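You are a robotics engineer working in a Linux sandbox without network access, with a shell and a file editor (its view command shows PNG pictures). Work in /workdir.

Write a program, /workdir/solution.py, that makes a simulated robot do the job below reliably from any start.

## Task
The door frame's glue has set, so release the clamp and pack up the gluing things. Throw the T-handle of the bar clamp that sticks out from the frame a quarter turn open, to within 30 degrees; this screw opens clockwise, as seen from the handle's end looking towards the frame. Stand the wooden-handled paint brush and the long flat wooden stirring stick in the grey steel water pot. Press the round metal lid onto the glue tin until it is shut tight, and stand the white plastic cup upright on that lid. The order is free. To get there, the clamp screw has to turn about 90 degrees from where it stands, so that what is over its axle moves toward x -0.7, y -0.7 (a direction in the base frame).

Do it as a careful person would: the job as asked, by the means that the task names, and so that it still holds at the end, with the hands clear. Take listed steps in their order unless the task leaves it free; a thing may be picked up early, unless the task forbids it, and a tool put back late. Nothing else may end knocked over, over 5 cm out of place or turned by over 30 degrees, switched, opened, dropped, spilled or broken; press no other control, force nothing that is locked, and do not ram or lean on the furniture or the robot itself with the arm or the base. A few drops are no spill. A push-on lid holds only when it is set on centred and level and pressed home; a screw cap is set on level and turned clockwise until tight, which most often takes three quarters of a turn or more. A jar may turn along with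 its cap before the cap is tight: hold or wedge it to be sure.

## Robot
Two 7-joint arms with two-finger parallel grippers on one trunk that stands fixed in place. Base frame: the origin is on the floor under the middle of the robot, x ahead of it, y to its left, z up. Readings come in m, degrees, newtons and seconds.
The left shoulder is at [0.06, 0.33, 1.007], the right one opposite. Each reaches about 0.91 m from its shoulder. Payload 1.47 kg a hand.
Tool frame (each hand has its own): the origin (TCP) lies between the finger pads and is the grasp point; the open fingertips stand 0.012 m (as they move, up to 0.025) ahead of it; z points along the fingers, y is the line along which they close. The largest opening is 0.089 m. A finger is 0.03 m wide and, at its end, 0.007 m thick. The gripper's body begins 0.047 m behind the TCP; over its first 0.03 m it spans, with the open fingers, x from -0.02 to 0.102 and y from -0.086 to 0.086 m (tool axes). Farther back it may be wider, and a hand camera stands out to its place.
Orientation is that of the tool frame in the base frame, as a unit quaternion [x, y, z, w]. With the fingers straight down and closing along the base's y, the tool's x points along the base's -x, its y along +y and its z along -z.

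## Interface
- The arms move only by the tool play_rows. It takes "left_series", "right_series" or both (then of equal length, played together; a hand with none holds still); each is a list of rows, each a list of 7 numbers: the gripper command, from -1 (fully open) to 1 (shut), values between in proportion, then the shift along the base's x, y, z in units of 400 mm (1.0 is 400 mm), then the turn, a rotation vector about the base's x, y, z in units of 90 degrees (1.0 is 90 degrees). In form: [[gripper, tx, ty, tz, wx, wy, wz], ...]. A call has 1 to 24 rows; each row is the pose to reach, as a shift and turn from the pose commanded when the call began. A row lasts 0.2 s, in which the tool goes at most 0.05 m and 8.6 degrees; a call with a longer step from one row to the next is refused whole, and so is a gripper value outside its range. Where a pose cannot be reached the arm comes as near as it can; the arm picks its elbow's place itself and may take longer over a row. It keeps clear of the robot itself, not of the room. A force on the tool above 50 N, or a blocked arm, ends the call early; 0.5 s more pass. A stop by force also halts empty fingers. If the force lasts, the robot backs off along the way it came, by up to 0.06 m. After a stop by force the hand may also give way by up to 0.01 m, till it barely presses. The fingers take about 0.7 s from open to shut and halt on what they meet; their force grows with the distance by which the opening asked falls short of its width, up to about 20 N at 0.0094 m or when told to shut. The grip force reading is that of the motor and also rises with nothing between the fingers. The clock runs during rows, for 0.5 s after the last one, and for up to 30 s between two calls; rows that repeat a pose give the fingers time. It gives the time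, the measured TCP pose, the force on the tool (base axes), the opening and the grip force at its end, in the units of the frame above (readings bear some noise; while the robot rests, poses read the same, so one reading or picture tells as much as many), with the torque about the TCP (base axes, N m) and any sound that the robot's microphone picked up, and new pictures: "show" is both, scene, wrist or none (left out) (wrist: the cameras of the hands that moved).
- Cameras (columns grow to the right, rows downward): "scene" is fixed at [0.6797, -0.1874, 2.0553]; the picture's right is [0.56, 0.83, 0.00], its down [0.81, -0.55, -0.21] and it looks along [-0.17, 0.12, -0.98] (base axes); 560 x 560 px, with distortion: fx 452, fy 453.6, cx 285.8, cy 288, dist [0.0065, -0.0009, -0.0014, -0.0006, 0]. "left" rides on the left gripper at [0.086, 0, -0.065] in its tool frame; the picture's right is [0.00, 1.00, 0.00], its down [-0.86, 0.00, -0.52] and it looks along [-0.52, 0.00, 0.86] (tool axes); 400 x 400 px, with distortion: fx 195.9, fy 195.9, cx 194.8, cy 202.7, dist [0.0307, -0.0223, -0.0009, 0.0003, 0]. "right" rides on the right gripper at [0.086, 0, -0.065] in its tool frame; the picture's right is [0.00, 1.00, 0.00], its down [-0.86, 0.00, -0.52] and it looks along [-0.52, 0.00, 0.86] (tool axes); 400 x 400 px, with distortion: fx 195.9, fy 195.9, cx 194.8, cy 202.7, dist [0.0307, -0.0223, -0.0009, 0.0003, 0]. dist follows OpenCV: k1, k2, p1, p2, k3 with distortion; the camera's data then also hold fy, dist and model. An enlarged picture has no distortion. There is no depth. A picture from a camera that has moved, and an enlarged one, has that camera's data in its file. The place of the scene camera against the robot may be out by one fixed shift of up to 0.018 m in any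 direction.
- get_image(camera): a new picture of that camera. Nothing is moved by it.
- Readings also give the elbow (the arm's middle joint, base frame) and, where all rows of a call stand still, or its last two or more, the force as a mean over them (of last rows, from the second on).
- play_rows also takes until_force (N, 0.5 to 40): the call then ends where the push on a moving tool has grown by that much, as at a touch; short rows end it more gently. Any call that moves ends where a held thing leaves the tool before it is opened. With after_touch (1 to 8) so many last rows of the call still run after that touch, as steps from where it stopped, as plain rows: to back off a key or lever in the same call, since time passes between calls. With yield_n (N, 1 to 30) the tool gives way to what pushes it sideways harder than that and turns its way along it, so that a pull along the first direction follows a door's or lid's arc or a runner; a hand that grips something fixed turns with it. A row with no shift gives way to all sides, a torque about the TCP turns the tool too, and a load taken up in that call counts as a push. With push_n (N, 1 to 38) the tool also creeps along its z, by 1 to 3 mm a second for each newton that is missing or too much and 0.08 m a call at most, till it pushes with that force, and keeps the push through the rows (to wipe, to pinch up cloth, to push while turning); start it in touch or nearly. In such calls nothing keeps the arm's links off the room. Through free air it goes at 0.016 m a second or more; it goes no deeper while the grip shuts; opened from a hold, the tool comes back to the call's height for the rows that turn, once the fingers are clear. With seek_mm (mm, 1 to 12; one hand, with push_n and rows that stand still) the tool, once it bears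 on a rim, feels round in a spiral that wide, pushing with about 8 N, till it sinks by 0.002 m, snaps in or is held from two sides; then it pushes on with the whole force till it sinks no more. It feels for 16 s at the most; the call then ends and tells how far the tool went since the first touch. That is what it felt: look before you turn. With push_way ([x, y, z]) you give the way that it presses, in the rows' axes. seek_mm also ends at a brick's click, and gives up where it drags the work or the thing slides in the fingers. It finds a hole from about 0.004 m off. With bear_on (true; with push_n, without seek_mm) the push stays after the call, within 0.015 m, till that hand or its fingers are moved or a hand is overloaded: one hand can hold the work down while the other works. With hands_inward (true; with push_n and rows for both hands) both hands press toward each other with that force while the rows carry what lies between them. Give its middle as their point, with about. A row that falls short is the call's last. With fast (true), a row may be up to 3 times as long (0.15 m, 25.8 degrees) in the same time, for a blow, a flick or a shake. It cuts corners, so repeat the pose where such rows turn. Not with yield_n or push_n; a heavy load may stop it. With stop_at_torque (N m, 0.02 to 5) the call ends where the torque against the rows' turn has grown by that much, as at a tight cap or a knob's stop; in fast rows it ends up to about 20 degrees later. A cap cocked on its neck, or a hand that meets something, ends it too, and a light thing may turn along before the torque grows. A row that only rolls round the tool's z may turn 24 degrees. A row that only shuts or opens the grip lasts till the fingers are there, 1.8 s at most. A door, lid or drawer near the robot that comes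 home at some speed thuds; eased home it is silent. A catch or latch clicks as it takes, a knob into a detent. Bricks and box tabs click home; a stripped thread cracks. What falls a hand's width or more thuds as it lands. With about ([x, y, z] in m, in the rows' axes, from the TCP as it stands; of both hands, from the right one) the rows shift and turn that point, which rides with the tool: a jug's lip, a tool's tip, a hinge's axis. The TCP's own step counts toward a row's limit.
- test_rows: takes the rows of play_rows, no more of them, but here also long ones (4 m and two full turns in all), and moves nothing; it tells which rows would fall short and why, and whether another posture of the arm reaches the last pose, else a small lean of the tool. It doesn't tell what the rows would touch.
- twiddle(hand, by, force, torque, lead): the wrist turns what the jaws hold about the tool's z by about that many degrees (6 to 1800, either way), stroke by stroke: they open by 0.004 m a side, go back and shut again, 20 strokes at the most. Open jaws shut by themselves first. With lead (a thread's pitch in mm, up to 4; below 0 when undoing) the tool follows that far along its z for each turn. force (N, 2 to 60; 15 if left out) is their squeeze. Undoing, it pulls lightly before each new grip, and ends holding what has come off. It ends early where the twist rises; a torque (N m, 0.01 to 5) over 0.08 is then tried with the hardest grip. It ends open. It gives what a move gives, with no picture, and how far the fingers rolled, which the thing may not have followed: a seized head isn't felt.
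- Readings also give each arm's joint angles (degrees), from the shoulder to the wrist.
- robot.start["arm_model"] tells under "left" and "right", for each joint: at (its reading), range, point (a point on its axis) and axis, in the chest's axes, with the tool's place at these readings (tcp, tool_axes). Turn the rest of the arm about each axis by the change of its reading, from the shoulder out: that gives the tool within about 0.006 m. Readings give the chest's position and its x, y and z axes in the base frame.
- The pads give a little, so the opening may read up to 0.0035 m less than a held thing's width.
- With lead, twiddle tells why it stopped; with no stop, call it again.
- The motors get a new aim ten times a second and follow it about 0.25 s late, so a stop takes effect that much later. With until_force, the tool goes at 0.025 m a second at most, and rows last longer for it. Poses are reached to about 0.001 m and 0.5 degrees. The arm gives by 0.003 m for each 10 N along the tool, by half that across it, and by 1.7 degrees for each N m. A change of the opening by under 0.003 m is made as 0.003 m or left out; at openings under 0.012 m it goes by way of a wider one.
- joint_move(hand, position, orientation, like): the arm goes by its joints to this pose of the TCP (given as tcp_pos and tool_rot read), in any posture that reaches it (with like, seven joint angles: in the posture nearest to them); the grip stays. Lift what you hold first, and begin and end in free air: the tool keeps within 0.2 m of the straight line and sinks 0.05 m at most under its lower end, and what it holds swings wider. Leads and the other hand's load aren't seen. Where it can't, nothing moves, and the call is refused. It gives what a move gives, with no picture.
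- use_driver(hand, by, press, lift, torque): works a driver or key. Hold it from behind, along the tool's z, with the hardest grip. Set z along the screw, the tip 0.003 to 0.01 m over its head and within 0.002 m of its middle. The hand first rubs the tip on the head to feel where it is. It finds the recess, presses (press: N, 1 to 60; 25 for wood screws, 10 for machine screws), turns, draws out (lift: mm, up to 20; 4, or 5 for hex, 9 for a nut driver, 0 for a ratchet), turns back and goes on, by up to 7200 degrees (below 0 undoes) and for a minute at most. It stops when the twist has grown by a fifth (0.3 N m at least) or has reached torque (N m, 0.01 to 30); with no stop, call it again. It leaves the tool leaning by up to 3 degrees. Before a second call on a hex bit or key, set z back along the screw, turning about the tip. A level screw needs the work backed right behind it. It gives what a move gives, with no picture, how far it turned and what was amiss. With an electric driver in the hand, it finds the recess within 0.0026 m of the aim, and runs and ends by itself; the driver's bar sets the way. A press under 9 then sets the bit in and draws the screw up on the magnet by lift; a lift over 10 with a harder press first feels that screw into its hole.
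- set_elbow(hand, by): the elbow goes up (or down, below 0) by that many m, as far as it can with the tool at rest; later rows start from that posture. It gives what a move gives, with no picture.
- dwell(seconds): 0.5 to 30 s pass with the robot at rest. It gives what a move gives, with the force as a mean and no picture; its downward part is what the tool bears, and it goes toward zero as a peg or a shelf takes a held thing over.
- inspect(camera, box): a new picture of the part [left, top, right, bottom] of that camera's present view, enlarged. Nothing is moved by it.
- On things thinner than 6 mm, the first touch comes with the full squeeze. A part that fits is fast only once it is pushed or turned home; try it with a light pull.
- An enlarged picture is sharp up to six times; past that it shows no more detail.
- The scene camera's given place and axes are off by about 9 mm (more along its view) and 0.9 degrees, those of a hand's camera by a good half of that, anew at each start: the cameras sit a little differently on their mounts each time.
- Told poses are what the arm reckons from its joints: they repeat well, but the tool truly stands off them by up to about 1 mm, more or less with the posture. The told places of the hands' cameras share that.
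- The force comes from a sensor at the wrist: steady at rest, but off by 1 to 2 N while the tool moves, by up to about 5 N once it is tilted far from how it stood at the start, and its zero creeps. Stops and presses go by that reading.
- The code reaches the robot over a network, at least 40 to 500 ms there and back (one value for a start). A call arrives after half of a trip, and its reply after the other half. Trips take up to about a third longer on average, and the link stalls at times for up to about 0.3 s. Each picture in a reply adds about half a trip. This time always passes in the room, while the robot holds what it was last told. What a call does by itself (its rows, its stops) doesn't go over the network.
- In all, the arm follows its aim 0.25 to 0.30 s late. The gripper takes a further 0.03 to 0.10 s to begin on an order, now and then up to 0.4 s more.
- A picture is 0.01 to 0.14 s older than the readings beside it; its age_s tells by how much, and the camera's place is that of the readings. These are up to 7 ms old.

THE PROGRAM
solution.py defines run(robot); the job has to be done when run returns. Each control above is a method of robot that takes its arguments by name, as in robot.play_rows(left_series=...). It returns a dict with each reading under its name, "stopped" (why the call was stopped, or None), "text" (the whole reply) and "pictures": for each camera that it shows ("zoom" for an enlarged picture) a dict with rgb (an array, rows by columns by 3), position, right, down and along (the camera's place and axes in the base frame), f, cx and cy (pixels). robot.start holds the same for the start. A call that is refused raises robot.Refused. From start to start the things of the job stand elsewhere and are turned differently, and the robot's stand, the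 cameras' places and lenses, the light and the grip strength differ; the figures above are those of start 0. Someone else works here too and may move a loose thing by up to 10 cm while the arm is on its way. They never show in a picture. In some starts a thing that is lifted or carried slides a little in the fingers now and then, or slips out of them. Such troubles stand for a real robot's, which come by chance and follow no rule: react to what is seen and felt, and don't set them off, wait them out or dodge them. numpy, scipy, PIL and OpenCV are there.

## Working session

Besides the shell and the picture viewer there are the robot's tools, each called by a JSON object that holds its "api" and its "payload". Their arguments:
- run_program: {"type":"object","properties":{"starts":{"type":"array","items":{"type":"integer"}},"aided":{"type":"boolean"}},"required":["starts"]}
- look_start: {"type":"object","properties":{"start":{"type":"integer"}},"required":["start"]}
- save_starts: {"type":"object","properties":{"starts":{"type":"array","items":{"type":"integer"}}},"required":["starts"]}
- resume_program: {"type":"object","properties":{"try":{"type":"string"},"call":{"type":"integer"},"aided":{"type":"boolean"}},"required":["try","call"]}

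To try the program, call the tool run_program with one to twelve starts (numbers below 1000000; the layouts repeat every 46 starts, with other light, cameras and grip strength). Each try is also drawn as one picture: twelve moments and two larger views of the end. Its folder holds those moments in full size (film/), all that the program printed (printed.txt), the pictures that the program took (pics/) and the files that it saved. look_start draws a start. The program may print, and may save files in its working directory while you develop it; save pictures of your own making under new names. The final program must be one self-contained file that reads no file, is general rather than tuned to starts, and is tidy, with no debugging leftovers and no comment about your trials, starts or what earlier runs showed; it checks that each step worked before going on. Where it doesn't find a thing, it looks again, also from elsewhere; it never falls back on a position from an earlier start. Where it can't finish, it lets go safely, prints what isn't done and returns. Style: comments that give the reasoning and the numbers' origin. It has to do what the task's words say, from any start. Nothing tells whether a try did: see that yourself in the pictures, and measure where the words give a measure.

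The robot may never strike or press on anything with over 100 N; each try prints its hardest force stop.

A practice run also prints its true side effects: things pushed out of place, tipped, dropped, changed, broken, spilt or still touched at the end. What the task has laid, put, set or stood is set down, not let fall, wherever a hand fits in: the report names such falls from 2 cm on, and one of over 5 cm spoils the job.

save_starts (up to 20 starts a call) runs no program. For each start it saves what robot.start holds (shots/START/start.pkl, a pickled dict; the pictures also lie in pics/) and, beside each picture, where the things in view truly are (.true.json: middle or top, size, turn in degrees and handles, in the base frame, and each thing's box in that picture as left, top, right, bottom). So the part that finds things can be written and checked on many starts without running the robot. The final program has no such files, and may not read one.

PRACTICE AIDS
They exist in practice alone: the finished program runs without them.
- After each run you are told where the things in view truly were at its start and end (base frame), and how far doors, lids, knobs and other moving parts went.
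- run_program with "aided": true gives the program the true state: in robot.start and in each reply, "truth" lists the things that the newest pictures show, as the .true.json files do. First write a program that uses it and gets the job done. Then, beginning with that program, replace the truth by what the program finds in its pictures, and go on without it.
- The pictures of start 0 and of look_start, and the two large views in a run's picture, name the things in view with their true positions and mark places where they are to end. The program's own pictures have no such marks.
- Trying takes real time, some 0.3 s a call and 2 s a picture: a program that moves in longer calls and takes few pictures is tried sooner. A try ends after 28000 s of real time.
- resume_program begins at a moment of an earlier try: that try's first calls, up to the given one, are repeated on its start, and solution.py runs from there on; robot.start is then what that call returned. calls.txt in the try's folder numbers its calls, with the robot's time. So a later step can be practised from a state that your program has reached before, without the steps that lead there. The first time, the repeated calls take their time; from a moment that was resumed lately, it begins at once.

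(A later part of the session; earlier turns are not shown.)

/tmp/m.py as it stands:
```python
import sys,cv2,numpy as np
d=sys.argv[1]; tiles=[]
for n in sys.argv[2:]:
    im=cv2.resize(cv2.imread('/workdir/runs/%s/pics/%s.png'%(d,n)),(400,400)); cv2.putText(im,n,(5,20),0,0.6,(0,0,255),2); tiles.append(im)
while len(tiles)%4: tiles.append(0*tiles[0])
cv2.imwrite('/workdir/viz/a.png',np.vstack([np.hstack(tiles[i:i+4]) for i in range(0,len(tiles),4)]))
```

```bash
cd /workdir; cat src/e_job.py | sed -n 520,990p
```

```text
    def shut_tin(self):
        """Bring the lid onto the tin unless it lies there, centre it and press it home."""
        if self.things["lid"].place[2] < TIN_TOP:
            self.slide_lid_out()
            self.carry_lid()
        self.seat_lid()
        if not self.press_lid():
            raise Trouble("the lid did not snap home")
        self.things["lid"] = Thing(at_height(self.things["lid"].place, LID_SHUT))

    # ---------------------------------------------------------------------------------- the cup

    def pick_cup(self, arm, grasp, opening):
        """Take the cup lightly, and lift it a little."""
        if arm.feel(grasp, 2.5):
            raise Trouble("a finger met the cup's rim")
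        arm.grip(opening)
        if not arm.holds() or arm.width > 0.08:
            raise Trouble("the fingers missed the cup")
        self.lift(arm, 0.03, FULL_OPEN)
        if self.eyes.moved("lid"):
            self.things["tin"] = Thing(at_height(self.things["lid"].place, TIN_TOP))
            raise Trouble("the tin has been moved")

    def carry_cup_level(self):
        """Carry a standing cup straight to over the lid.

        Gives the rest of the way with the cup's goal as its note, or None if there is no such way.
        """
        def make_way(cup, azimuth, tilt, swing):
            grasp = hand_pose(cup.place - CUP_HOLD * UP, azimuth, tilt)
            placed = hand_pose(goal.place - CUP_HOLD * UP, azimuth + swing, tilt)
            over, lifted = shifted(placed, 0.025 * UP), shifted(grasp, 0.03 * UP)
            # A stretched arm cannot lift straight up, so a far cup comes nearer as it rises.
            share = 1.0 - 0.2 / max(apart(cup.place, goal.place), 0.2)
            high = shifted(grasp, (over - grasp)[:3, 3] * [share, share, 1.0])
            return Way([backed(grasp, 0.13), backed(grasp, 0.07), grasp, lifted, high, over, placed,
                        backed(placed, 0.08), shifted(backed(placed, 0.1), 0.03 * UP)],
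                       ((tilt - 35) / 20) ** 2 + abs(swing) / 120)

        goal = Thing(self.things["lid"].place + CUP_HEIGHT * UP)
        try:
            way = self.approach("cup", make_way, product(AZIMUTHS, (20, 35, 45, 55, 62), range(-120, 121, 30)),
                                FULL_OPEN, touched=("cup",))
        except NoRoute:
            return None
        self.pick_cup(way.arm, way.poses[2], CUP_GRIP)
        way.arm.move(*way.poses[4:6], step=0.025)
        return replace(way, poses=way.poses[5:], note=goal)

    def spots_for_cup(self):
        """Where the cup could lie on its side in plain view, with room and easy to take, and the costs."""
        arm, frame = self.arms[0], self.things["frame"]
        grid = level_grid(self.eyes.region("cup")[0], np.arange(-0.3, 0.31, 0.03)).reshape(-1, 1, 3)
        grid = grid[self.on_bench(grid + 0.1 * frame.across) & np.isfinite(self.scene.tones_at(grid)).all((1, 2)), 0]
        # An open finger is 0.07 m from the axis; 0.55 m from the shoulder the hand can be turned most freely.
        room = np.min([solid.distance(grid) for solid in self.solids(arm, ("cup", "bench")).values()], 0)
        costs = 60 * np.maximum(0.1 - room, 0) + [10 * abs(apart(place, arm.chain.shoulder) - 0.55) for place in grid]
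        return [(costs[number], Thing(grid[number] + CUP_AXIS * UP, azimuth, "fallen"))
                for number in np.argsort(costs)[:8] for azimuth in range(0, 360, 45)]

    def carry_cup_turning(self):
        """Take a cup that has tipped over or is hard to get at, and turn it upright over the lid.

        If it can only be taken so that it cannot be stood up, it goes to a spot where it will lie
        handier.  Gives the rest of the way, with the cup's goal as its note.
        """
        def ways_down(goals, *style):
            held = np.linalg.inv(cup_grasp(Thing(np.zeros(3)), 0, *style))
            load = np.column_stack([apply(held, np.outer([-0.02, -0.05], UP)), [0.043, 0.037]])
            return [Way([shifted(placed, 0.055 * UP), placed, backed(placed, 0.08),
                         shifted(backed(placed, 0.1), 0.03 * UP)], cost, load, goal)
                    for cost, goal in goals for placed in [cup_grasp(goal, 0, *style)]]

        def make_way(cup, azimuth, *style):
            grasp = cup_grasp(cup, azimuth, *style)
            lean = np.degrees(np.arccos(-grasp[2, 2].clip(-1, 1)))
            return Way([backed(grasp, 0.13), backed(grasp, 0.07), grasp, shifted(grasp, 0.03 * UP)],
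                       styles[style][0] + (lean / 30) ** 2 + (4 * grasp[2, 1]) ** 2)

        arm, styles, touched = self.arms[0], {}, ("lid", "tin", "bench")
        on_lid = [(0.0, Thing(self.things["lid"].place + CUP_HEIGHT * UP, azimuth)) for azimuth in AZIMUTHS]
        on_bench = [(8.0 + cost, spot) for cost, spot in self.spots_for_cup()]
        for tilt, roll in product(range(10, 146, 15), (0, 180)):
            ways = ways_down(on_lid * (tilt < FROM_BASE) + on_bench, tilt, roll)
            for best in self.rate(ways, FULL_OPEN, touched, ("cup",), arm)[:1]:
                styles[tilt, roll] = best.cost, ways
        azimuths = range(-30, 31, 10) if self.things["cup"].state == "fallen" else AZIMUTHS
        way = self.approach("cup", make_way, [(azimuth, *style) for azimuth in azimuths for style in styles],
                            FULL_OPEN, without=("cup",), arm=arm)
        self.pick_cup(arm, way.poses[2], CUP_GRIP - 0.005 * (way.note[1] >= FROM_BASE))
        ways = styles[way.note[1:]][1]
        arm.load = ways[0].load
        self.rise(arm, "cup")
        return self.begin(ways, arm.opening, touched, ("cup",), arm)

    def stack_cup(self):
        """Set the cup down by feel on the middle of the lid."""
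        def on_lid(cup):
            return cup.place[2] > TIN_TOP and not cup.state and apart(cup.place, self.things["lid"].place) < 0.02

        if on_lid(self.things["cup"]):
            return
        way = None if self.things["cup"].state else self.carry_cup_level()
        way = way or self.carry_cup_turning()
        arm = way.arm
        self.land(arm, way.poses[1], 0.012, 1.5)
        arm.taken, arm.load = None, NO_LOAD
        arm.grip(FULL_OPEN)
        self.things["cup"] = way.note
        arm.move(backed(arm.pose, 0.08), step=0.02)
        if not on_lid(self.eyes.look(arm, "cup")):
            raise Trouble("the cup does not yet stand on the middle of the lid")
        arm.move(way.poses[3])

    # -------------------------------------------------------------------------- brush and stick

    def ways_into_pot(self, name, held, nudge=0.0):
        """Ways to stand the held rod in the pot, with the hand on any side and nudged toward that side.

        The first rod is leant away from the hand.  That leaves a gap for the second one, whose
        middle is 12 mm to the hand's side at the rim, and 20 mm at the floor.
        """
        rod, pot, ways = RODS[name], self.things["pot"], []
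        sides = AZIMUTHS if self.pot_side is None else self.pot_side + np.arange(-30, 31, 15)
        for side in sides:
            toward = flat(side)

            def tool_at(height, lean, aside=0.0):
                foot = at_height(pot.place, height) + (aside + nudge) * toward
                if self.pot_side is not None:
                    foot += (0.02 - 0.09 * (height - POT_FLOOR)) * flat(self.pot_side)
                axes = turn(-lean * np.cross(UP, toward)) @ np.column_stack([-UP, np.cross(toward, -UP), toward])
                return pose(foot - rod.half_length * axes[:, 0], axes) @ np.linalg.inv(held)
            leant = tool_at(POT_FLOOR + 0.002, 6.0)
            away = shifted(backed(leant, 0.05), 0.02 * toward)
            ways.append(Way([tool_at(POT_TOP + 0.055, 0, 0.06), tool_at(POT_TOP + 0.035, 0), tool_at(POT_FLOOR, 0),
                             leant, away, shifted(away, 0.04 * toward + 0.03 * UP)],
                            0.0 if self.pot_side is None else abs(side - self.pot_side) / 40,
                            rod_balls(rod, held), side))
        return ways

    def ways_onto_bench(self, name, held, spots):
        """Ways to lay the held rod down at any of the spots, each of which comes with its cost."""
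        rod, ways = RODS[name], []
        for cost, spot in spots:
            laid = rod.lying(spot) @ np.linalg.inv(held)
            ways.append(Way([shifted(laid, 0.11 * UP), laid, shifted(laid, 0.07 * UP)], cost, rod_balls(rod, held)))
        return ways

    def rod_styles(self, name, spots=None):
        """The grasps (end, place on the rod, width, pitch) in which it can be stood in the pot, and their costs.

        With spots given, the grasps in which it can be laid down at one of them.
        """
        rod, styles = RODS[name], {}
        grips = [(1, rank, grip) for rank, grip in enumerate(rod.grips)]
        grips += [(end, 0, grip) for end in (1, -1) for grip in rod.balanced if spots]
        for (end, rank, grip), pitch in product(grips, (55, 45, 30, 15, 0) if spots else (45, 30, 15, 0)):
            style = end, *grip, pitch
            grasp, frame = rod_grasp(rod, self.things[name], *style)
            held = np.linalg.inv(grasp) @ frame
            ways = self.ways_onto_bench(name, held, spots) if spots else self.ways_into_pot(name, held)
            touched = ("bench",) if spots else ("pot", "bench", "brush")
            for best in self.rate(ways, opening_for([style]), touched, (name,), self.arms[0])[:1]:
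                for each in (1, -1) if rod.either_end else (end,):
                    styles[(each, *grip, pitch)] = best.cost + 0.5 * rank + ((pitch - 30) / 30) ** 2
        if not styles and not spots:
            raise NoRoute(f"no way to stand the {name} in the pot")
        return styles

    def way_to_rod(self, name, thing, style, cost):
        grasp = rod_grasp(RODS[name], thing, *style)[0]
        inward = unit(at_height(self.arms[0].chain.shoulder - thing.place, 0.0))
        # The fingers find their height by touch, which they cannot do where the rod sticks out over an edge.
        tips = backed(grasp, -tip_ahead(style[2]))[:3, 3]
        cost += HOPELESS * (self.eyes.support(tips, name) < tips[2] - 0.03)
        return Way([shifted(grasp, 0.11 * UP + 0.03 * inward), shifted(grasp, 0.04 * UP), grasp], cost)

    def strains(self, name, styles, things):
        """For each way that the rod might lie, what its best grasp would cost over an easy one."""
        easy, result = min(styles.values()), np.full(len(things), HOPELESS)
        ways = [replace(self.way_to_rod(name, thing, style, cost - easy), note=number)
                for number, thing in enumerate(things) for style, cost in styles.items()]
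        touched = {solid for thing in things for solid in ground(thing)}
        for way in reversed(self.rate(ways, opening_for(styles), touched, (name,), self.arms[0])):
            result[way.note] = way.cost
        return result

    def gaps(self, name, lines, without=()):
        """How far the rod would be from each other thing, if it lay on each of these lines."""
        solids = self.solids(self.arms[0], (name, "bench", *without)).values()
        return np.array([solid.distance(lines).min(-1) for solid in solids]) - RODS[name].half_width

    def on_bench(self, lines):
        """Whether all of a line lies safely inside the bench's front edge."""
        frame = self.things["frame"]
        return ((lines - frame.place) @ frame.across).max(-1) < -0.01

    def free_spots(self, name, styles):
        """Where the rod could lie in plain view with room around it and be easy to take, and the costs."""
        thing, shoulder = self.things[name], self.arms[0].chain.shoulder
        grid = level_grid(self.eyes.region(name)[0], np.arange(-0.3, 0.31, 0.05)).reshape(-1, 3)
        # Between 0.35 and 0.7 m from the shoulder the hand can be turned most freely.
        spots = [Thing(place + THICKNESS[name] * UP, azimuth) for place in grid
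                 if 0.35 < apart(place, shoulder) < 0.7 for azimuth in range(0, 360, 30)]
        lines = np.array([RODS[name].line(spot) for spot in spots])
        gaps = self.gaps(name, lines).min(0)
        free = (gaps > 0.02) & self.on_bench(lines) & np.isfinite(self.scene.tones_at(lines)).all((1, 2))
        costs = 20 * np.maximum(0.07 - gaps, 0) + [3 * apart(spot.place, thing.place) for spot in spots]
        numbers = sorted(np.flatnonzero(free), key=lambda number: costs[number])[:150]
        strains = self.strains(name, styles, [spots[number] for number in numbers])
        return sorted(((costs[number] + strain, spots[number]) for number, strain in zip(numbers, strains)
                       if strain < AWKWARD - 1), key=lambda each: each[0])[:30]

    def lay_rod_anew(self, name, styles, spots):
        """Take the rod in one of these grasps, and lay it down at one of the spots."""
        arm, (held, _) = self.arms[0], self.pick_rod(name, styles)
        way = self.begin(self.ways_onto_bench(name, held, spots), arm.opening, ("bench",), (name,), arm)
        arm.move(shifted(way.poses[1], 0.025 * UP), step=0.02)
        arm.feel(shifted(way.poses[1], -0.006 * UP), 3.0)
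        arm.taken, arm.load = None, NO_LOAD
        arm.grip(opening_for(styles))
        arm.move(way.poses[2], step=0.02)
        self.survey()

    def drag_rod(self, name, styles, strain):
        """Drag the rod to where it is easier to take than with this strain; tells whether there was a way."""
        rod, thing, shoulder, options = RODS[name], self.things[name], self.arms[0].chain.shoulder, []
        shifts = [length * flat(azimuth) for azimuth, length in product(range(0, 360, 30), (0.05, 0.1))]
        moved = [replace(thing, place=thing.place + shift) for shift in shifts]
        for shift, then in zip(shifts, self.strains(name, styles, moved)):
            swept = rod.line(thing) + np.linspace(0, 1, 9)[:, None, None] * shift
            gaps, firm = self.gaps(name, swept), self.gaps(name, swept, RODS)     # the other rod may give way
            if firm.min() > min(0.015, firm[:, 0].min() - 0.002) and self.on_bench(swept[-1]):
                nearer = apart(thing.place, shoulder) - apart(thing.place + shift, shoulder)
                # A pushed rod may also turn, which swings its ends by up to 5 cm.
                closing = (gaps[:, 0].clip(max=0.05) - gaps.min(1)).max()
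                options.append((then + 5 * np.linalg.norm(shift) - 8 * nearer + 40 * max(closing, 0.0), shift))
        options = sorted((each for each in options if each[0] < strain), key=lambda each: each[0])[:12]

        def presses(seen, places):
            if apart(seen.place, thing.place) > 0.02:
                raise Trouble(f"the {name} has been moved")
            return [(seen.place + along * seen.along, shift, 0.002, cost + 4.0)
                    for (cost, shift), along in product(options, places)]

        def at_middle(seen):
            # Sweeping it squarely from behind is surest.  Where there is no room for that, it is pressed on.
            result = presses(seen, [0.0])
            for cost, shift in options:
                side = np.sign(shift @ thing.across) * thing.across
                if unit(shift) @ side > 0.45:
                    behind = at_height(seen.place, BENCH) - (rod.half_width + FINGER_HALF + 0.005) * side
                    result.append((behind, shift + 0.007 * side, -0.002, cost + 4.0 * (1 - unit(shift) @ side)))
            return result

        def at_ends(seen):      # all that can be reached of a rod that lies very far out
            return presses(seen, (0.03 - rod.half_length, rod.half_length - 0.03))

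        # With the fingertips side by side along the rod, it does not spin.  Turned by 45 degrees from
        # that they still bear on the stick, and the brush is wide enough for any direction.
        for strokes, skew in ((at_middle, 15), (at_ends, 45)):
            with suppress(NoRoute):
                self.drag(name, strokes, [azimuth for azimuth in range(-180, 180, 15)
                                          if name == "brush" or abs(abs(azimuth) - 90) <= skew])
                return True
        return False

    def lay_brush_flat(self):
        """Nudge a brush that stands on its narrow side over, toward the side that has more room.

        The fingertips pass 33 mm over the bench at the ferrule; the brush tips after 11 mm, and
        comes to lie about 34 mm aside.  Where they have no room there, bristles or handle will do.
        """
        places = ((0.03, 0.033, 0.0), (0.085, 0.033, 2.0), (-0.075, 0.014, 5.0))    # along it, height, cost

        def strokes(brush):
            result = []
            for side, (along, height, cost) in product((brush.across, -brush.across), places):
                fallen = RODS["brush"].line(brush) + 0.034 * side
                behind = at_height(brush.place, BENCH) + along * brush.along - (FINGER_HALF + 0.016) * side
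                cost += 100 * max(0.03 - self.gaps("brush", fallen).min(), 0.0) + 5 * (not self.on_bench(fallen))
                result.append((behind, 0.034 * side, -height, cost))
            return result
        self.drag("brush", strokes, range(0, 360, 15))

    def lay_stick_flat(self, arm):
        """Roll the hand that has gripped the stick on its edge, and let go; tells whether there was a way.

        From 21 degrees on the stick sinks onto its face.  A mere nudge would slide it along upright.
        """
        stick, ways = self.things["stick"], []
        pivot = at_height(backed(arm.pose, -tip_ahead(arm.width))[:3, 3], stick.place[2] - THICKNESS["stick"])
        for angle in (40, -40, 30, -30):
            # Opened to 20 mm, the lower finger's back is 17 mm from the middle and has to clear the bench.
            rise, axes = 0.017 * abs(np.sin(np.radians(angle))) * UP, turn(angle * stick.along)
            rolled = pose(pivot + rise - axes @ pivot, axes) @ arm.pose
            ways.append(Way([arm.pose, shifted(arm.pose, rise), rolled, backed(rolled, 0.04)], 40 / abs(angle)))
        for way in rate_ways(arm, ways, self.solids(arm, ("stick",)), 0.02, ground(stick), arm.posture)[:1]:
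            arm.move(*way.poses[1:3], step=0.01)
            arm.grip(0.02)
            arm.move(way.poses[3], step=0.005)
            return True
        return False

    def ready_rod(self, name):
        """See to a rod that lies too far out, the wrong way round or too close to other things.

        Gives the grasps in which it can be stood in the pot.
        """
        if name == "brush" and self.things[name].state:
            self.lay_brush_flat()
        styles = self.rod_styles(name)
        for _ in range(4):
            lying = [self.things[name]]
            strain = self.strains(name, styles, lying)[0]
            if strain < AWKWARD:
                break
            spots = self.free_spots(name, styles)
            others = spots and self.rod_styles(name, spots)
            if others and self.strains(name, others, lying)[0] < strain - 1:
                self.lay_rod_anew(name, others, spots)
            elif not self.drag_rod(name, others or styles, strain):
                break
        return styles

    def pick_rod(self, name, styles):
        """Pick the rod up in one of these grasps; gives its pose in the hand, and the grasp's end."""
        rod, arm, opening = RODS[name], self.arms[0], opening_for(styles)
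        way = self.approach(name, lambda thing, *style: self.way_to_rod(name, thing, style, styles[style]),
                            styles, opening, (name, *ground(self.things[name])), arm=arm)
        # The tips advance as they shut: by 2 mm on a narrow grip, and by so much more on a wide one.
        advance = max(tip_ahead(way.note[2]) - tip_ahead(opening) - 0.002, 0.0)
        self.land(arm, shifted(way.poses[2], -advance * UP), 0.005)
        arm.move(shifted(arm.pose, (0.0015 + advance) * UP))
        arm.grip(0.0)
        if not rod.thinnest < arm.width < opening - 0.014:
            raise Trouble(f"the fingers missed the {name}")
        held = np.linalg.inv(arm.pose) @ rod_grasp(rod, self.things[name], *way.note)[1]
        held[1, 3] = 0.0        # the fingers have centred it
        if arm.width < 0.013:       # the stick stands on its edge; held so, it barely fits in beside the brush
            if self.lay_stick_flat(arm):
                raise Trouble("the stick stood on its edge and had to be turned over")
            held = shifted(held, 0.006 * held[:3, 2])       # its middle is 6 mm higher
        self.before[name] = self.scene
        self.lift(arm, 0.04, opening)
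        arm.load = rod_balls(rod, held)
        self.rise(arm, name)
        return held, way.note[0]

    def stand_in_pot(self, name):
        """Pick the rod up, lower it by feel to the pot's floor, lean it on the rim and let go."""
        if name == "brush" and not {"stick"} & (self.done | self.unseen):
            # Once the brush stands, it may bar the way to a stick that lies far out.
            self.ready_rod("stick")
        rod, arm, (held, end) = RODS[name], self.arms[0], self.pick_rod(name, self.ready_rod(name))
        # A rod that has pivoted unseen between the pads misses toward the hand, or away from it.
        for nudge in (0.0, -0.009, 0.009, -0.018, 0.0):
            held = self.eyes.in_hand(arm, name, held, end)
            arm.load = rod_balls(rod, held)
            way = self.begin(self.ways_into_pot(name, held), arm.opening, ("pot", "bench", "brush"), (name,), arm)
            if self.eyes.moved("pot"):
                continue
            held = self.eyes.in_hand(arm, name, held, end)
            poses = next(each for each in self.ways_into_pot(name, held, nudge) if each.note == way.note).poses
            arm.move(poses[1], step=0.02)
            arm.feel(shifted(poses[2], -0.035 * UP), 1.5)
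            if 0.005 < arm.place[2] - poses[2][2, 3] < 0.06:        # well under the rim: ease the other rod aside
                arm.feel(shifted(poses[2], -0.004 * UP), 3.0)
            high = arm.place[2] - poses[2][2, 3]
            # The bench feels like the pot's floor, so it is seen to that the rod has not been turned aside.
            foot = apply(arm.pose @ self.eyes.in_hand(arm, name, held, end), np.array([[rod.half_length, 0, 0]]))[0]
            inside = apart(foot, self.things["pot"].place) < POT_RADIUS + 0.005 and not self.eyes.moved("pot")
            # 3 cm short of the floor its foot is still 6 cm deep in the pot; it is wedged by the other rod.
            if inside and high < 0.03:
                break
            arm.move(poses[1], poses[0], step=0.02)
        else:
            raise Trouble(f"the {name} does not go down into the pot")
        arm.feel(shifted(poses[3], (arm.pose - poses[2])[:3, 3]), 1.5)
        arm.taken, arm.load = None, NO_LOAD
        arm.grip(0.045)
        self.done.add(name)
        self.pot_side = way.note if self.pot_side is None else self.pot_side
        self.things[name] = Thing(self.things["pot"].place, way.note)
        arm.move(*poses[4:], step=0.02)

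    # ------------------------------------------------------------------------- all of the steps

    def withdraw(self, arm):
        """Draw the hand back from whatever it is at: along the fingers, then up, as far as the arm can."""
        for goal in (backed(arm.pose, 0.05), shifted(backed(arm.pose, 0.06), 0.07 * UP)):
            with suppress(Trouble):
                arm.move(goal, step=0.02)

    def put_back(self, arm):
        """Set what is still in the hand down where it was taken from, and let go."""
        way = arm.taken
        try:
            arm.grip(arm.opening)       # fingers that have just lost their hold may still be shutting
            if arm.holds():
                if np.abs(arm.pose - way.poses[0]).max() > 0.1:     # it has been carried off or turned
                    with suppress(Trouble):     # a stretched arm rises as far as it can
                        arm.move(shifted(arm.pose, np.clip(1.12 - arm.place[2], 0.0, 0.13) * UP), step=0.02)
                    arm.travel(way.posture, self.solids(arm, RODS), way.poses[0])
                arm.move(way.poses[0], step=0.02)
                arm.feel(shifted(way.poses[1], -0.005 * UP), 2.0)
        except Trouble as trouble:
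            print(f"  could not put it back: {trouble}")
        arm.taken, arm.load = None, NO_LOAD
        arm.grip(way.note)

    def let_go(self):
        """Leave the hands empty and clear of whatever they were at."""
        for arm in self.arms:
            if arm.taken:
                self.put_back(arm)
            if not arm.parked:
                if arm.holds():
                    arm.grip(min(arm.width + 0.015, FULL_OPEN))
                self.withdraw(arm)

    def attempt(self, name, *actions):
        """Do the actions; after trouble, tell of it and get the hands clear.  Tells whether all went well."""
        self.begun = []
        try:
            for action in actions:
                action()
            return True
        except self.mishaps as trouble:
            print(f"{name}: {trouble}")
        self.failed += self.begun[-1:]
        try:
            self.let_go()
        except self.mishaps as trouble:
            print(f"{name}: while drawing back: {trouble}")
        return False

    def work(self):
        """Take the first step that is open and can be done, look the bench over, and so on."""
        steps = {"handle": (self.open_clamp, ()), "lid": (self.shut_tin, ("tin",)), "cup": (self.stack_cup, ("lid",)),
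                 "brush": (lambda: self.stand_in_pot("brush"), ("pot",)),
                 "stick": (lambda: self.stand_in_pot("stick"), ("pot",))}
        tries = dict.fromkeys(steps, 0)
        if not any(self.attempt("looking round", self.survey, self.calibrate) for _ in range(3)):
            return
        while True:
            ready = [name for name, (_, needs) in steps.items()
                     if name not in self.done and tries[name] < TRIES and (name != "cup" or "lid" in self.done)
                     and {name, *needs} <= set(self.things) - self.unseen]
            if not ready:
                return
            name = ready[0]
            tries[name] += 1
            if self.attempt(name, steps[name][0]):
                self.done.add(name)
            if not any(self.attempt("looking round", self.survey) for _ in range(3)):
                return


def run(robot):
    """Do the job, and tell of whatever is left undone."""
    job = Job(robot)
    job.work()
    for name, step in STEPS.items():
        if name not in job.done:
            print(f"Not done: {step}.")
        elif name in job.unseen:
            print(f"Done, but not seen to hold at the end: {step}.")
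```

```bash
cd /workdir; cat src/d2_eyes.py
```

```text
# ---------------------------------------------------------------------- looking for the things

THICKNESS = {"tin": TIN_TOP - BENCH, "lid": LID_THICK, "cup": CUP_HEIGHT, "pot": POT_TOP - BENCH,
             "brush": 0.017, "stick": 0.008}
# How far a camera may sit off its told mount, by the robot's specification: shifts (m) and turns
# (radians) in its own axes.
MOUNT_SPREADS = {"scene": np.array([0.015, 0.015, 0.02, 0.012, 0.012, 0.012]),
                 "left": np.array([0.004, 0.004, 0.005, 0.007, 0.007, 0.007]),
                 "right": np.array([0.004, 0.004, 0.005, 0.007, 0.007, 0.007])}


def bench_solids(frame):
    """The bench and the door frame on it, from the stile's outer corner and the way that it runs."""
    def block(along, outward, top):
        centre = frame.place + np.mean(along) * frame.along + np.mean(outward) * frame.across
        return Solid(centre, top, 0.0, frame.azimuth, (np.ptp(along) / 2, np.ptp(outward) / 2))
    return {"bench": block((-1.0, 2.0), (-1.5, BENCH_MARGIN), BENCH),
            "stile": block((0.0, 2.0), (-STILE_WIDTH, 0.0), FRAME),
            "rail": block((0.12, 0.27), (-1.0, -STILE_WIDTH), FRAME),
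            "clamp": block((0.18, 0.23), (0.0, 0.35), 0.86),
            "wall": block((-2.0, 2.0), (1.5, 2.0), 2.5), "shelf": block((-2.0, -1.2), (-2.0, 2.0), 2.5)}


class Eyes:
    """Where the things were last seen, and what has been learnt about the cameras.

    Looks are taken with an arm's hand camera, or with the scene camera where no arm is given.
    """

    def __init__(self, robot, arms):
        self.robot, self.arms, self.things = robot, arms, {}
        self.mounts = {camera: np.zeros(6) for camera in MOUNT_SPREADS}
        self.sightings = []

    def picture(self, arm=None):
        camera = arm.side if arm else "scene"
        if arm:
            balls = np.vstack([finger_balls(arm.width), HAND_BALLS[:6]])
            balls = np.column_stack([apply(arm.pose, balls[:, :3]), balls[:, 3]])
        else:
            balls = np.vstack([np.column_stack(each.chain.balls(each.posture, each.width)) for each in self.arms])
        return Picture(camera, self.robot.get_image(camera=camera)["pictures"][camera], self.mounts[camera], balls)

    def enlarge(self, picture, place, extent):
        """A new picture of the part around the place, if that is much smaller than the whole."""
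        corners = picture.project(place + 1.2 * extent * np.array([flat(azimuth) for azimuth in range(0, 360, 45)]))
        half = max(np.ptp(corners, axis=0).max() / 2, picture.size / 12)      # sharp up to six times
        if half > picture.size / 2.6:
            return picture
        middle = corners.mean(0).clip(half, picture.size - half)
        reply = self.robot.inspect(camera=picture.camera, box=[int(each) for each in (*middle - half, *middle + half)])
        return Picture(picture.camera, reply["pictures"]["zoom"], self.mounts[picture.camera], picture.balls)

    def confirm(self, name, picture, guesses):
        """Fit the guesses and note the best that is surely the thing; gives its score, or else 0.

        A coarse picture is enlarged for this.
        """
        best, best_score, fit = None, 0.0, Picture.fit_stick if name == "stick" else Picture.fit_lying
        if name == "cup" and "pot" in self.things:      # seen at a slant, the pot's rim can pass for the cup's
            guesses = [guess for guess in guesses if apart(guess.place, self.things["pot"].place) > 0.05]
        fits = [best_fit(picture.fit_lying(shape, guess) for shape in outlines(name, guess)) for guess in guesses]
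        for thing, score in sorted(fits, key=lambda each: -each[1])[:3]:
            shape = outlines(name, thing)[0]
            if score > 0.5 * shape.sure and best_score < shape.sure + 0.12:
                coarse = score < shape.sure or picture.pixel_at(thing.place) > 0.0013
                close = self.enlarge(picture, thing.place, shape.extent) if coarse else picture
                thing, score = best_fit(fit(close, each, thing) for each in outlines(name, thing))
                if score >= max(best_score, shape.sure):
                    best, best_score = thing, score
        if best:
            self.things[name] = best
            sight = (best.place - picture.eye) @ picture.pose[:3, :3]
            self.sightings.append((name, picture.camera, picture.told, sight, best.place[2]))
        return best_score

    def region(self, name):
        """The middle and the reach of where a thing can be; all are near the frame's corner."""
        if name == "frame":
            return np.array([0.45, 0.0, FRAME]), 0.65
        frame = self.things["frame"]
        if name == "handle":
            return at_height(frame.place + 0.2 * frame.along + 0.42 * frame.across, AXLE), 0.1
        return at_height(frame.place - 0.17 * frame.along - 0.3 * frame.across, BENCH), 0.45

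    def support(self, places, name):
        """The height of what a thing with its middle at these places would rest on."""
        solids = [bench_solids(self.things["frame"])[part] for part in ("bench", "stile", "rail")]
        under = self.things.get({"lid": "tin", "cup": "lid"}.get(name))
        if under and under.place[2] > TIN_TOP - 0.01:       # the open tin would not bear the cup
            solids.append(Solid(under.place, TIN_TOP if name == "lid" else LID_SHUT, TIN_RADIUS))
        return np.max([solid.top * (solid.distance(places * [1, 1, 0]) == 0) for solid in solids], 0)

    def sweep(self, name, picture, centre, reach, state=""):
        """Guesses for a thing within reach of the centre, on whatever it may rest there."""
        thickness = CUP_AXIS if state == "fallen" else THICKNESS[name]
        grid, guesses = level_grid(centre, np.arange(-reach, reach, 0.02)), []
        supports = self.support(grid, name)
        for height in np.unique(supports[supports > 0]):
            low, high = grid[supports == height].min(0), grid[supports == height].max(0)
            middle = at_height((low + high) / 2, height + thickness)
            shape = outlines(name, Thing(middle, state=state))[0]
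            guesses += picture.search(shape, middle, (high - low).max() / 2 + 0.02,
                                      np.arange(0, shape.symmetry or 1, 3), 4 if height == BENCH else 2,
                                      lambda places: self.support(places, name) == height)
        return [replace(guess, state=state) for guess in guesses]

    def find(self, name, picture, region=None):
        """Search all of the picture where the thing can be, or else the region that is given."""
        shape, (centre, reach) = SHAPES[name], region or self.region(name)
        if name == "frame":
            return self.confirm(name, picture, picture.search(shape, centre, reach, np.arange(0, 360, 2), 2))
        if name == "handle":
            azimuths = self.things["frame"].azimuth - 90 + np.array([-2, 0, 2])
            return self.confirm(name, picture, picture.search(shape, centre, reach, azimuths, 3))
        guesses = self.sweep(name, picture, centre, reach)
        # Floor that shows between the bench's boards can pass for the stick's edge, so its face comes first.
        if name == "brush" or name == "stick" and not any(picture.fit_stick(shape, each)[1] > 0.9 for each in guesses):
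            # On its edge it scores over 0.8, and other thin things up to 0.7.
            shape, height = SHAPES[f"fallen {name}"], ON_EDGE if name == "brush" else BENCH + THICKNESS[name]
            raised = picture.search(shape, at_height(centre, height), reach, np.arange(0, shape.symmetry, 3), 4)
            guesses += [replace(each, state="fallen") for each in raised if picture.fit_lying(shape, each)[1] > 0.8]
        score = self.confirm(name, picture, guesses)
        if score or name != "cup" or name not in self.things:
            return score
        # A fallen cup's outline changes much with the line of sight, so it is sought patch by patch.
        guesses = self.sweep(name, picture, centre, reach, "upturned")
        for patch in level_grid(centre, np.arange(0.08 - reach, reach, 0.15)).reshape(-1, 3):
            guesses += self.sweep(name, picture, patch, 0.08, "fallen")
        # Seen at a slant of 50 degrees or more, a standing cup has the same outline.
        return self.confirm(name, picture, [each for each in guesses if unit(picture.eye - each.place)[2] > 0.72])

    def follow(self, name, picture, reach=0.13):
        """Search near where the thing was, at the same height; someone may have moved it by 0.1."""
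        last = self.things[name]
        shapes = outlines(name, last)
        azimuths = last.azimuth + (np.arange(-45, 46, 3) if shapes[0].symmetry else np.zeros(1))
        guesses = [replace(each, state=last.state) for shape in shapes
                   for each in picture.search(shape, last.place, reach, azimuths, 3)]
        if name == "stick":     # from close by both ends may be hidden; then it has not moved lengthwise
            guesses = [replace(each, place=each.place + ((last.place - each.place) @ each.along) * each.along)
                       for each in guesses]
        return self.confirm(name, picture, [last] + guesses)

    def unmoved(self, name, picture):
        """Whether a thing that may be mostly hidden by the robot shows where it was."""
        last = self.things[name]
        seen, score = best_fit(picture.fit_lying(replace(shape, shown=0.2), last) for shape in outlines(name, last))
        return score >= SHAPES[name].sure and apart(seen.place, last.place) < 0.008

    def look(self, arm, name):
        """The thing as the hand's camera sees it now, or else the scene camera."""
        last, picture = self.things[name], self.picture(arm)
        if not (self.follow(name, picture) or self.unmoved(name, picture) or self.follow(name, self.picture())):
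            raise Trouble(f"the {name} is not where it was")
        seen = self.things[name]
        if name == "stick":     # which end is the pointed one is better seen from afar
            seen.azimuth = last.azimuth + wrap(2 * (seen.azimuth - last.azimuth)) / 2
        return seen

    def moved(self, name):
        """Whether the scene camera sees that a thing has been moved.  If not, the closer look stands."""
        last, scene = self.things[name], self.picture()
        there = self.unmoved(name, self.enlarge(scene, last.place, SHAPES[name].extent))
        # Where the arm hides it, the tin's lower rim can pass for a lid, but scores under 0.6.
        if not there and self.follow(name, scene) > 0.66 and apart(self.things[name].place, last.place) > 0.015:
            return True
        self.things[name] = last
        return False

    def calibrate(self):
        """Work out how the cameras really sit, from things that were seen from several sides.

        The mounts are set so that all lines of sight to one thing meet at its known height.
        """
        sightings = [each for each in self.sightings if not SHAPES[each[0]].symmetry]
        names, spreads = sorted({each[0] for each in sightings}), np.concatenate(list(MOUNT_SPREADS.values()))

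        def mounts(values):
            return dict(zip(MOUNT_SPREADS, (values[:len(spreads)] * spreads).reshape(-1, 6)))

        def misses(values):
            result, twists = [values[:len(spreads)]], mounts(values)
            places = dict(zip(names, values[len(spreads):].reshape(-1, 2)))
            for name, camera, told, sight, height in sightings:
                eye, point = apply(told @ twist(twists[camera]), np.array([np.zeros(3), sight]))
                result.append((onto(eye, point, height) - self.things[name].place)[:2] / 0.0005 - places[name])
            return np.concatenate(result)
        values = np.zeros(len(spreads) + 2 * len(names))
        for loss in ("soft_l1", "cauchy"):      # the last ignores a thing that was moved meanwhile
            values = least_squares(misses, values, loss=loss, f_scale=2.0).x
        self.mounts = mounts(values)

    def bar_angle(self, arm):
        """How far the T-handle has turned from level, as both the hand's and the scene camera see it."""
        handle, shape, angles = self.things["handle"], SHAPES["handle"], np.arange(-40, 140, 6)
        freedom = np.diag([0.003, 0.003, 0.001, 0.03, 0.0, 0.0])
        guesses = [handle.pose @ pose(np.zeros(3), turn([angle, 0, 0])) for angle in angles]
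        fits = [[picture.fit(shape, guess, freedom, 0.01) for guess in guesses]
                for picture in (self.picture(arm), self.enlarge(self.picture(), handle.place, 0.11))]
        best = np.sum([[score for _, score in each] for each in fits], 0).argmax()
        placed, score = best_fit(each[best] for each in fits)
        if score < shape.sure:
            raise Trouble("the clamp's handle cannot be made out")
        self.things["handle"] = replace(handle, place=at_height(placed[:3, 3], AXLE))
        return float(angles[best])

    def in_hand(self, arm, name, held, end):
        """A held rod's pose in the hand, where it may have slid or pivoted about the finger pads.

        The camera sees its face, so its distance and its pitch show in how wide it looks.  With
        end -1 the rod is held the other way round.
        """
        picture, face = self.picture(arm), pose(THICKNESS[name] / 2 * UP, np.eye(3))
        shape = SHAPES[name].of_kind(EITHER)        # the room behind it is now lighter, now darker
        shape.pieces *= [end, end, 1, end, end, 1, 1, 1, 1]
        pads = (np.linalg.inv(held @ face) @ [0, 0, 0.012, 1])[:3] * [1, 0, 0]
        turns = np.array([[0, 0.05, 0], [0, 0, 0.02]])
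        slides = np.diag([0.004, 0.001, 0.002, 0.0, 0.0, 0.0])[:3]
        freedom = np.vstack([slides, np.hstack([np.cross(pads, turns), turns])])
        fits = [picture.fit(shape, arm.pose @ held @ face @ twist(pitch * freedom[3]), freedom, 0.004)
                for pitch in (0, -1.5, 1.5, -3, 3)]
        placed, score = best_fit(fits)
        seen = np.linalg.inv(arm.pose) @ placed @ np.linalg.inv(face)
        # The fit's own error puts the rod's foot up to 7 mm off, so less than that is no slip.
        foot = np.array([[shape.extent, 0.0, 0.0]])
        return seen if score > 0.5 and np.linalg.norm(apply(seen, foot) - apply(held, foot)) > 0.007 else held

    def stands(self, name, before, after):
        """Whether a rod stands in the pot, from scene pictures taken before and after it was put there.

        Each way to lean on the rim is tried: where the rod's upper part would show, the picture
        has to have changed, and to be the colour of wood when set against the bench.
        """
        pot, length = self.things["pot"], 2 * SHAPES[name].extent
        styles = np.array(list(product(range(0, 360, 4), range(3, 31, 3))))
        outward = np.array([flat(azimuth) for azimuth in styles[:, 0]])[:, None]
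        lean = np.radians(styles[:, 1])[:, None, None]
        runs = (length - THICKNESS["pot"] - np.linspace(0.02, 0.08, 9))[:, None]
        points = pot.place + 0.026 * outward + runs * (np.sin(lean) * outward + np.cos(lean) * UP)
        bench = np.nanmedian(after.plan(self.region("pot")[0], 20, 0.01), (0, 1))
        tones = after.tones_at(points)
        signs = np.minimum(strength(WOOD, tones - bench), strength(EITHER, tones - before.tones_at(points)))
        return np.nan_to_num(signs).clip(0, 1).mean(1).max() > 0.6

    def clutter(self, picture, known):
        """Solids for whatever else lies on the bench and is not hidden by the known solids.

        Wooden tools and rags are lighter than the bench and at least as warm, a tape measure is
        blue, and a pencil red.
        """
        cell, cells = 0.004, 140
        centre = self.region("pot")[0] + 0.02 * UP
        places, tones = level_grid(centre, np.arange(-cells, cells + 1) * cell), picture.plan(centre, cells, cell)
        free = (self.support(places, "pot") == BENCH) & np.isfinite(tones[..., 0])
        for height, solid in product(np.arange(BENCH, 1.11, 0.03), known):
            if height < solid.top + 0.02:
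                free &= solid.distance(onto(picture.eye, places, height) * [1, 1, 0]) > 0.015
        light, red, yellow = np.moveaxis(tones - np.median(tones[free], 0), -1, 0)
        # For each kind: where it shows, its least width and length in cells, its margin and its height.
        kinds = (((light > 0.35) & (red + yellow > 0.0), 5, 0, 0.007, 0.065),
                 (red + yellow < -0.6, 2, 0, 0.03, 0.065),
                 (red - yellow > 0.17, 1, 10, 0.007, 0.01))
        solids = []
        for odd, thinnest, shortest, radius, height in kinds:
            odd = cv2.morphologyEx((odd & free).astype(np.uint8), cv2.MORPH_OPEN, np.ones((thinnest, thinnest)))
            for outline in cv2.findContours(odd, cv2.RETR_EXTERNAL, cv2.CHAIN_APPROX_SIMPLE)[0]:
                (x, y), sides, azimuth = cv2.minAreaRect(outline)
                if max(sides) >= shortest:
                    middle, halves = places[round(y), round(x)], cell * np.array(sides) / 2
                    solids.append(Solid(middle, BENCH + height, radius, azimuth, halves))
        return solids
```

```bash
cd /workdir; python3 /tmp/m.py 055_start1120 337_scene 338_zoom 339_zoom 340_zoom 346_right 348_right 357_right 366_scene 367_zoom 368_right 372_right 374_right 383_scene 384_zoom 385_right 389_right 390_scene 391_zoom 396_scene 397_zoom 398_zoom 399_zoom
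```

```text
(no output)
```

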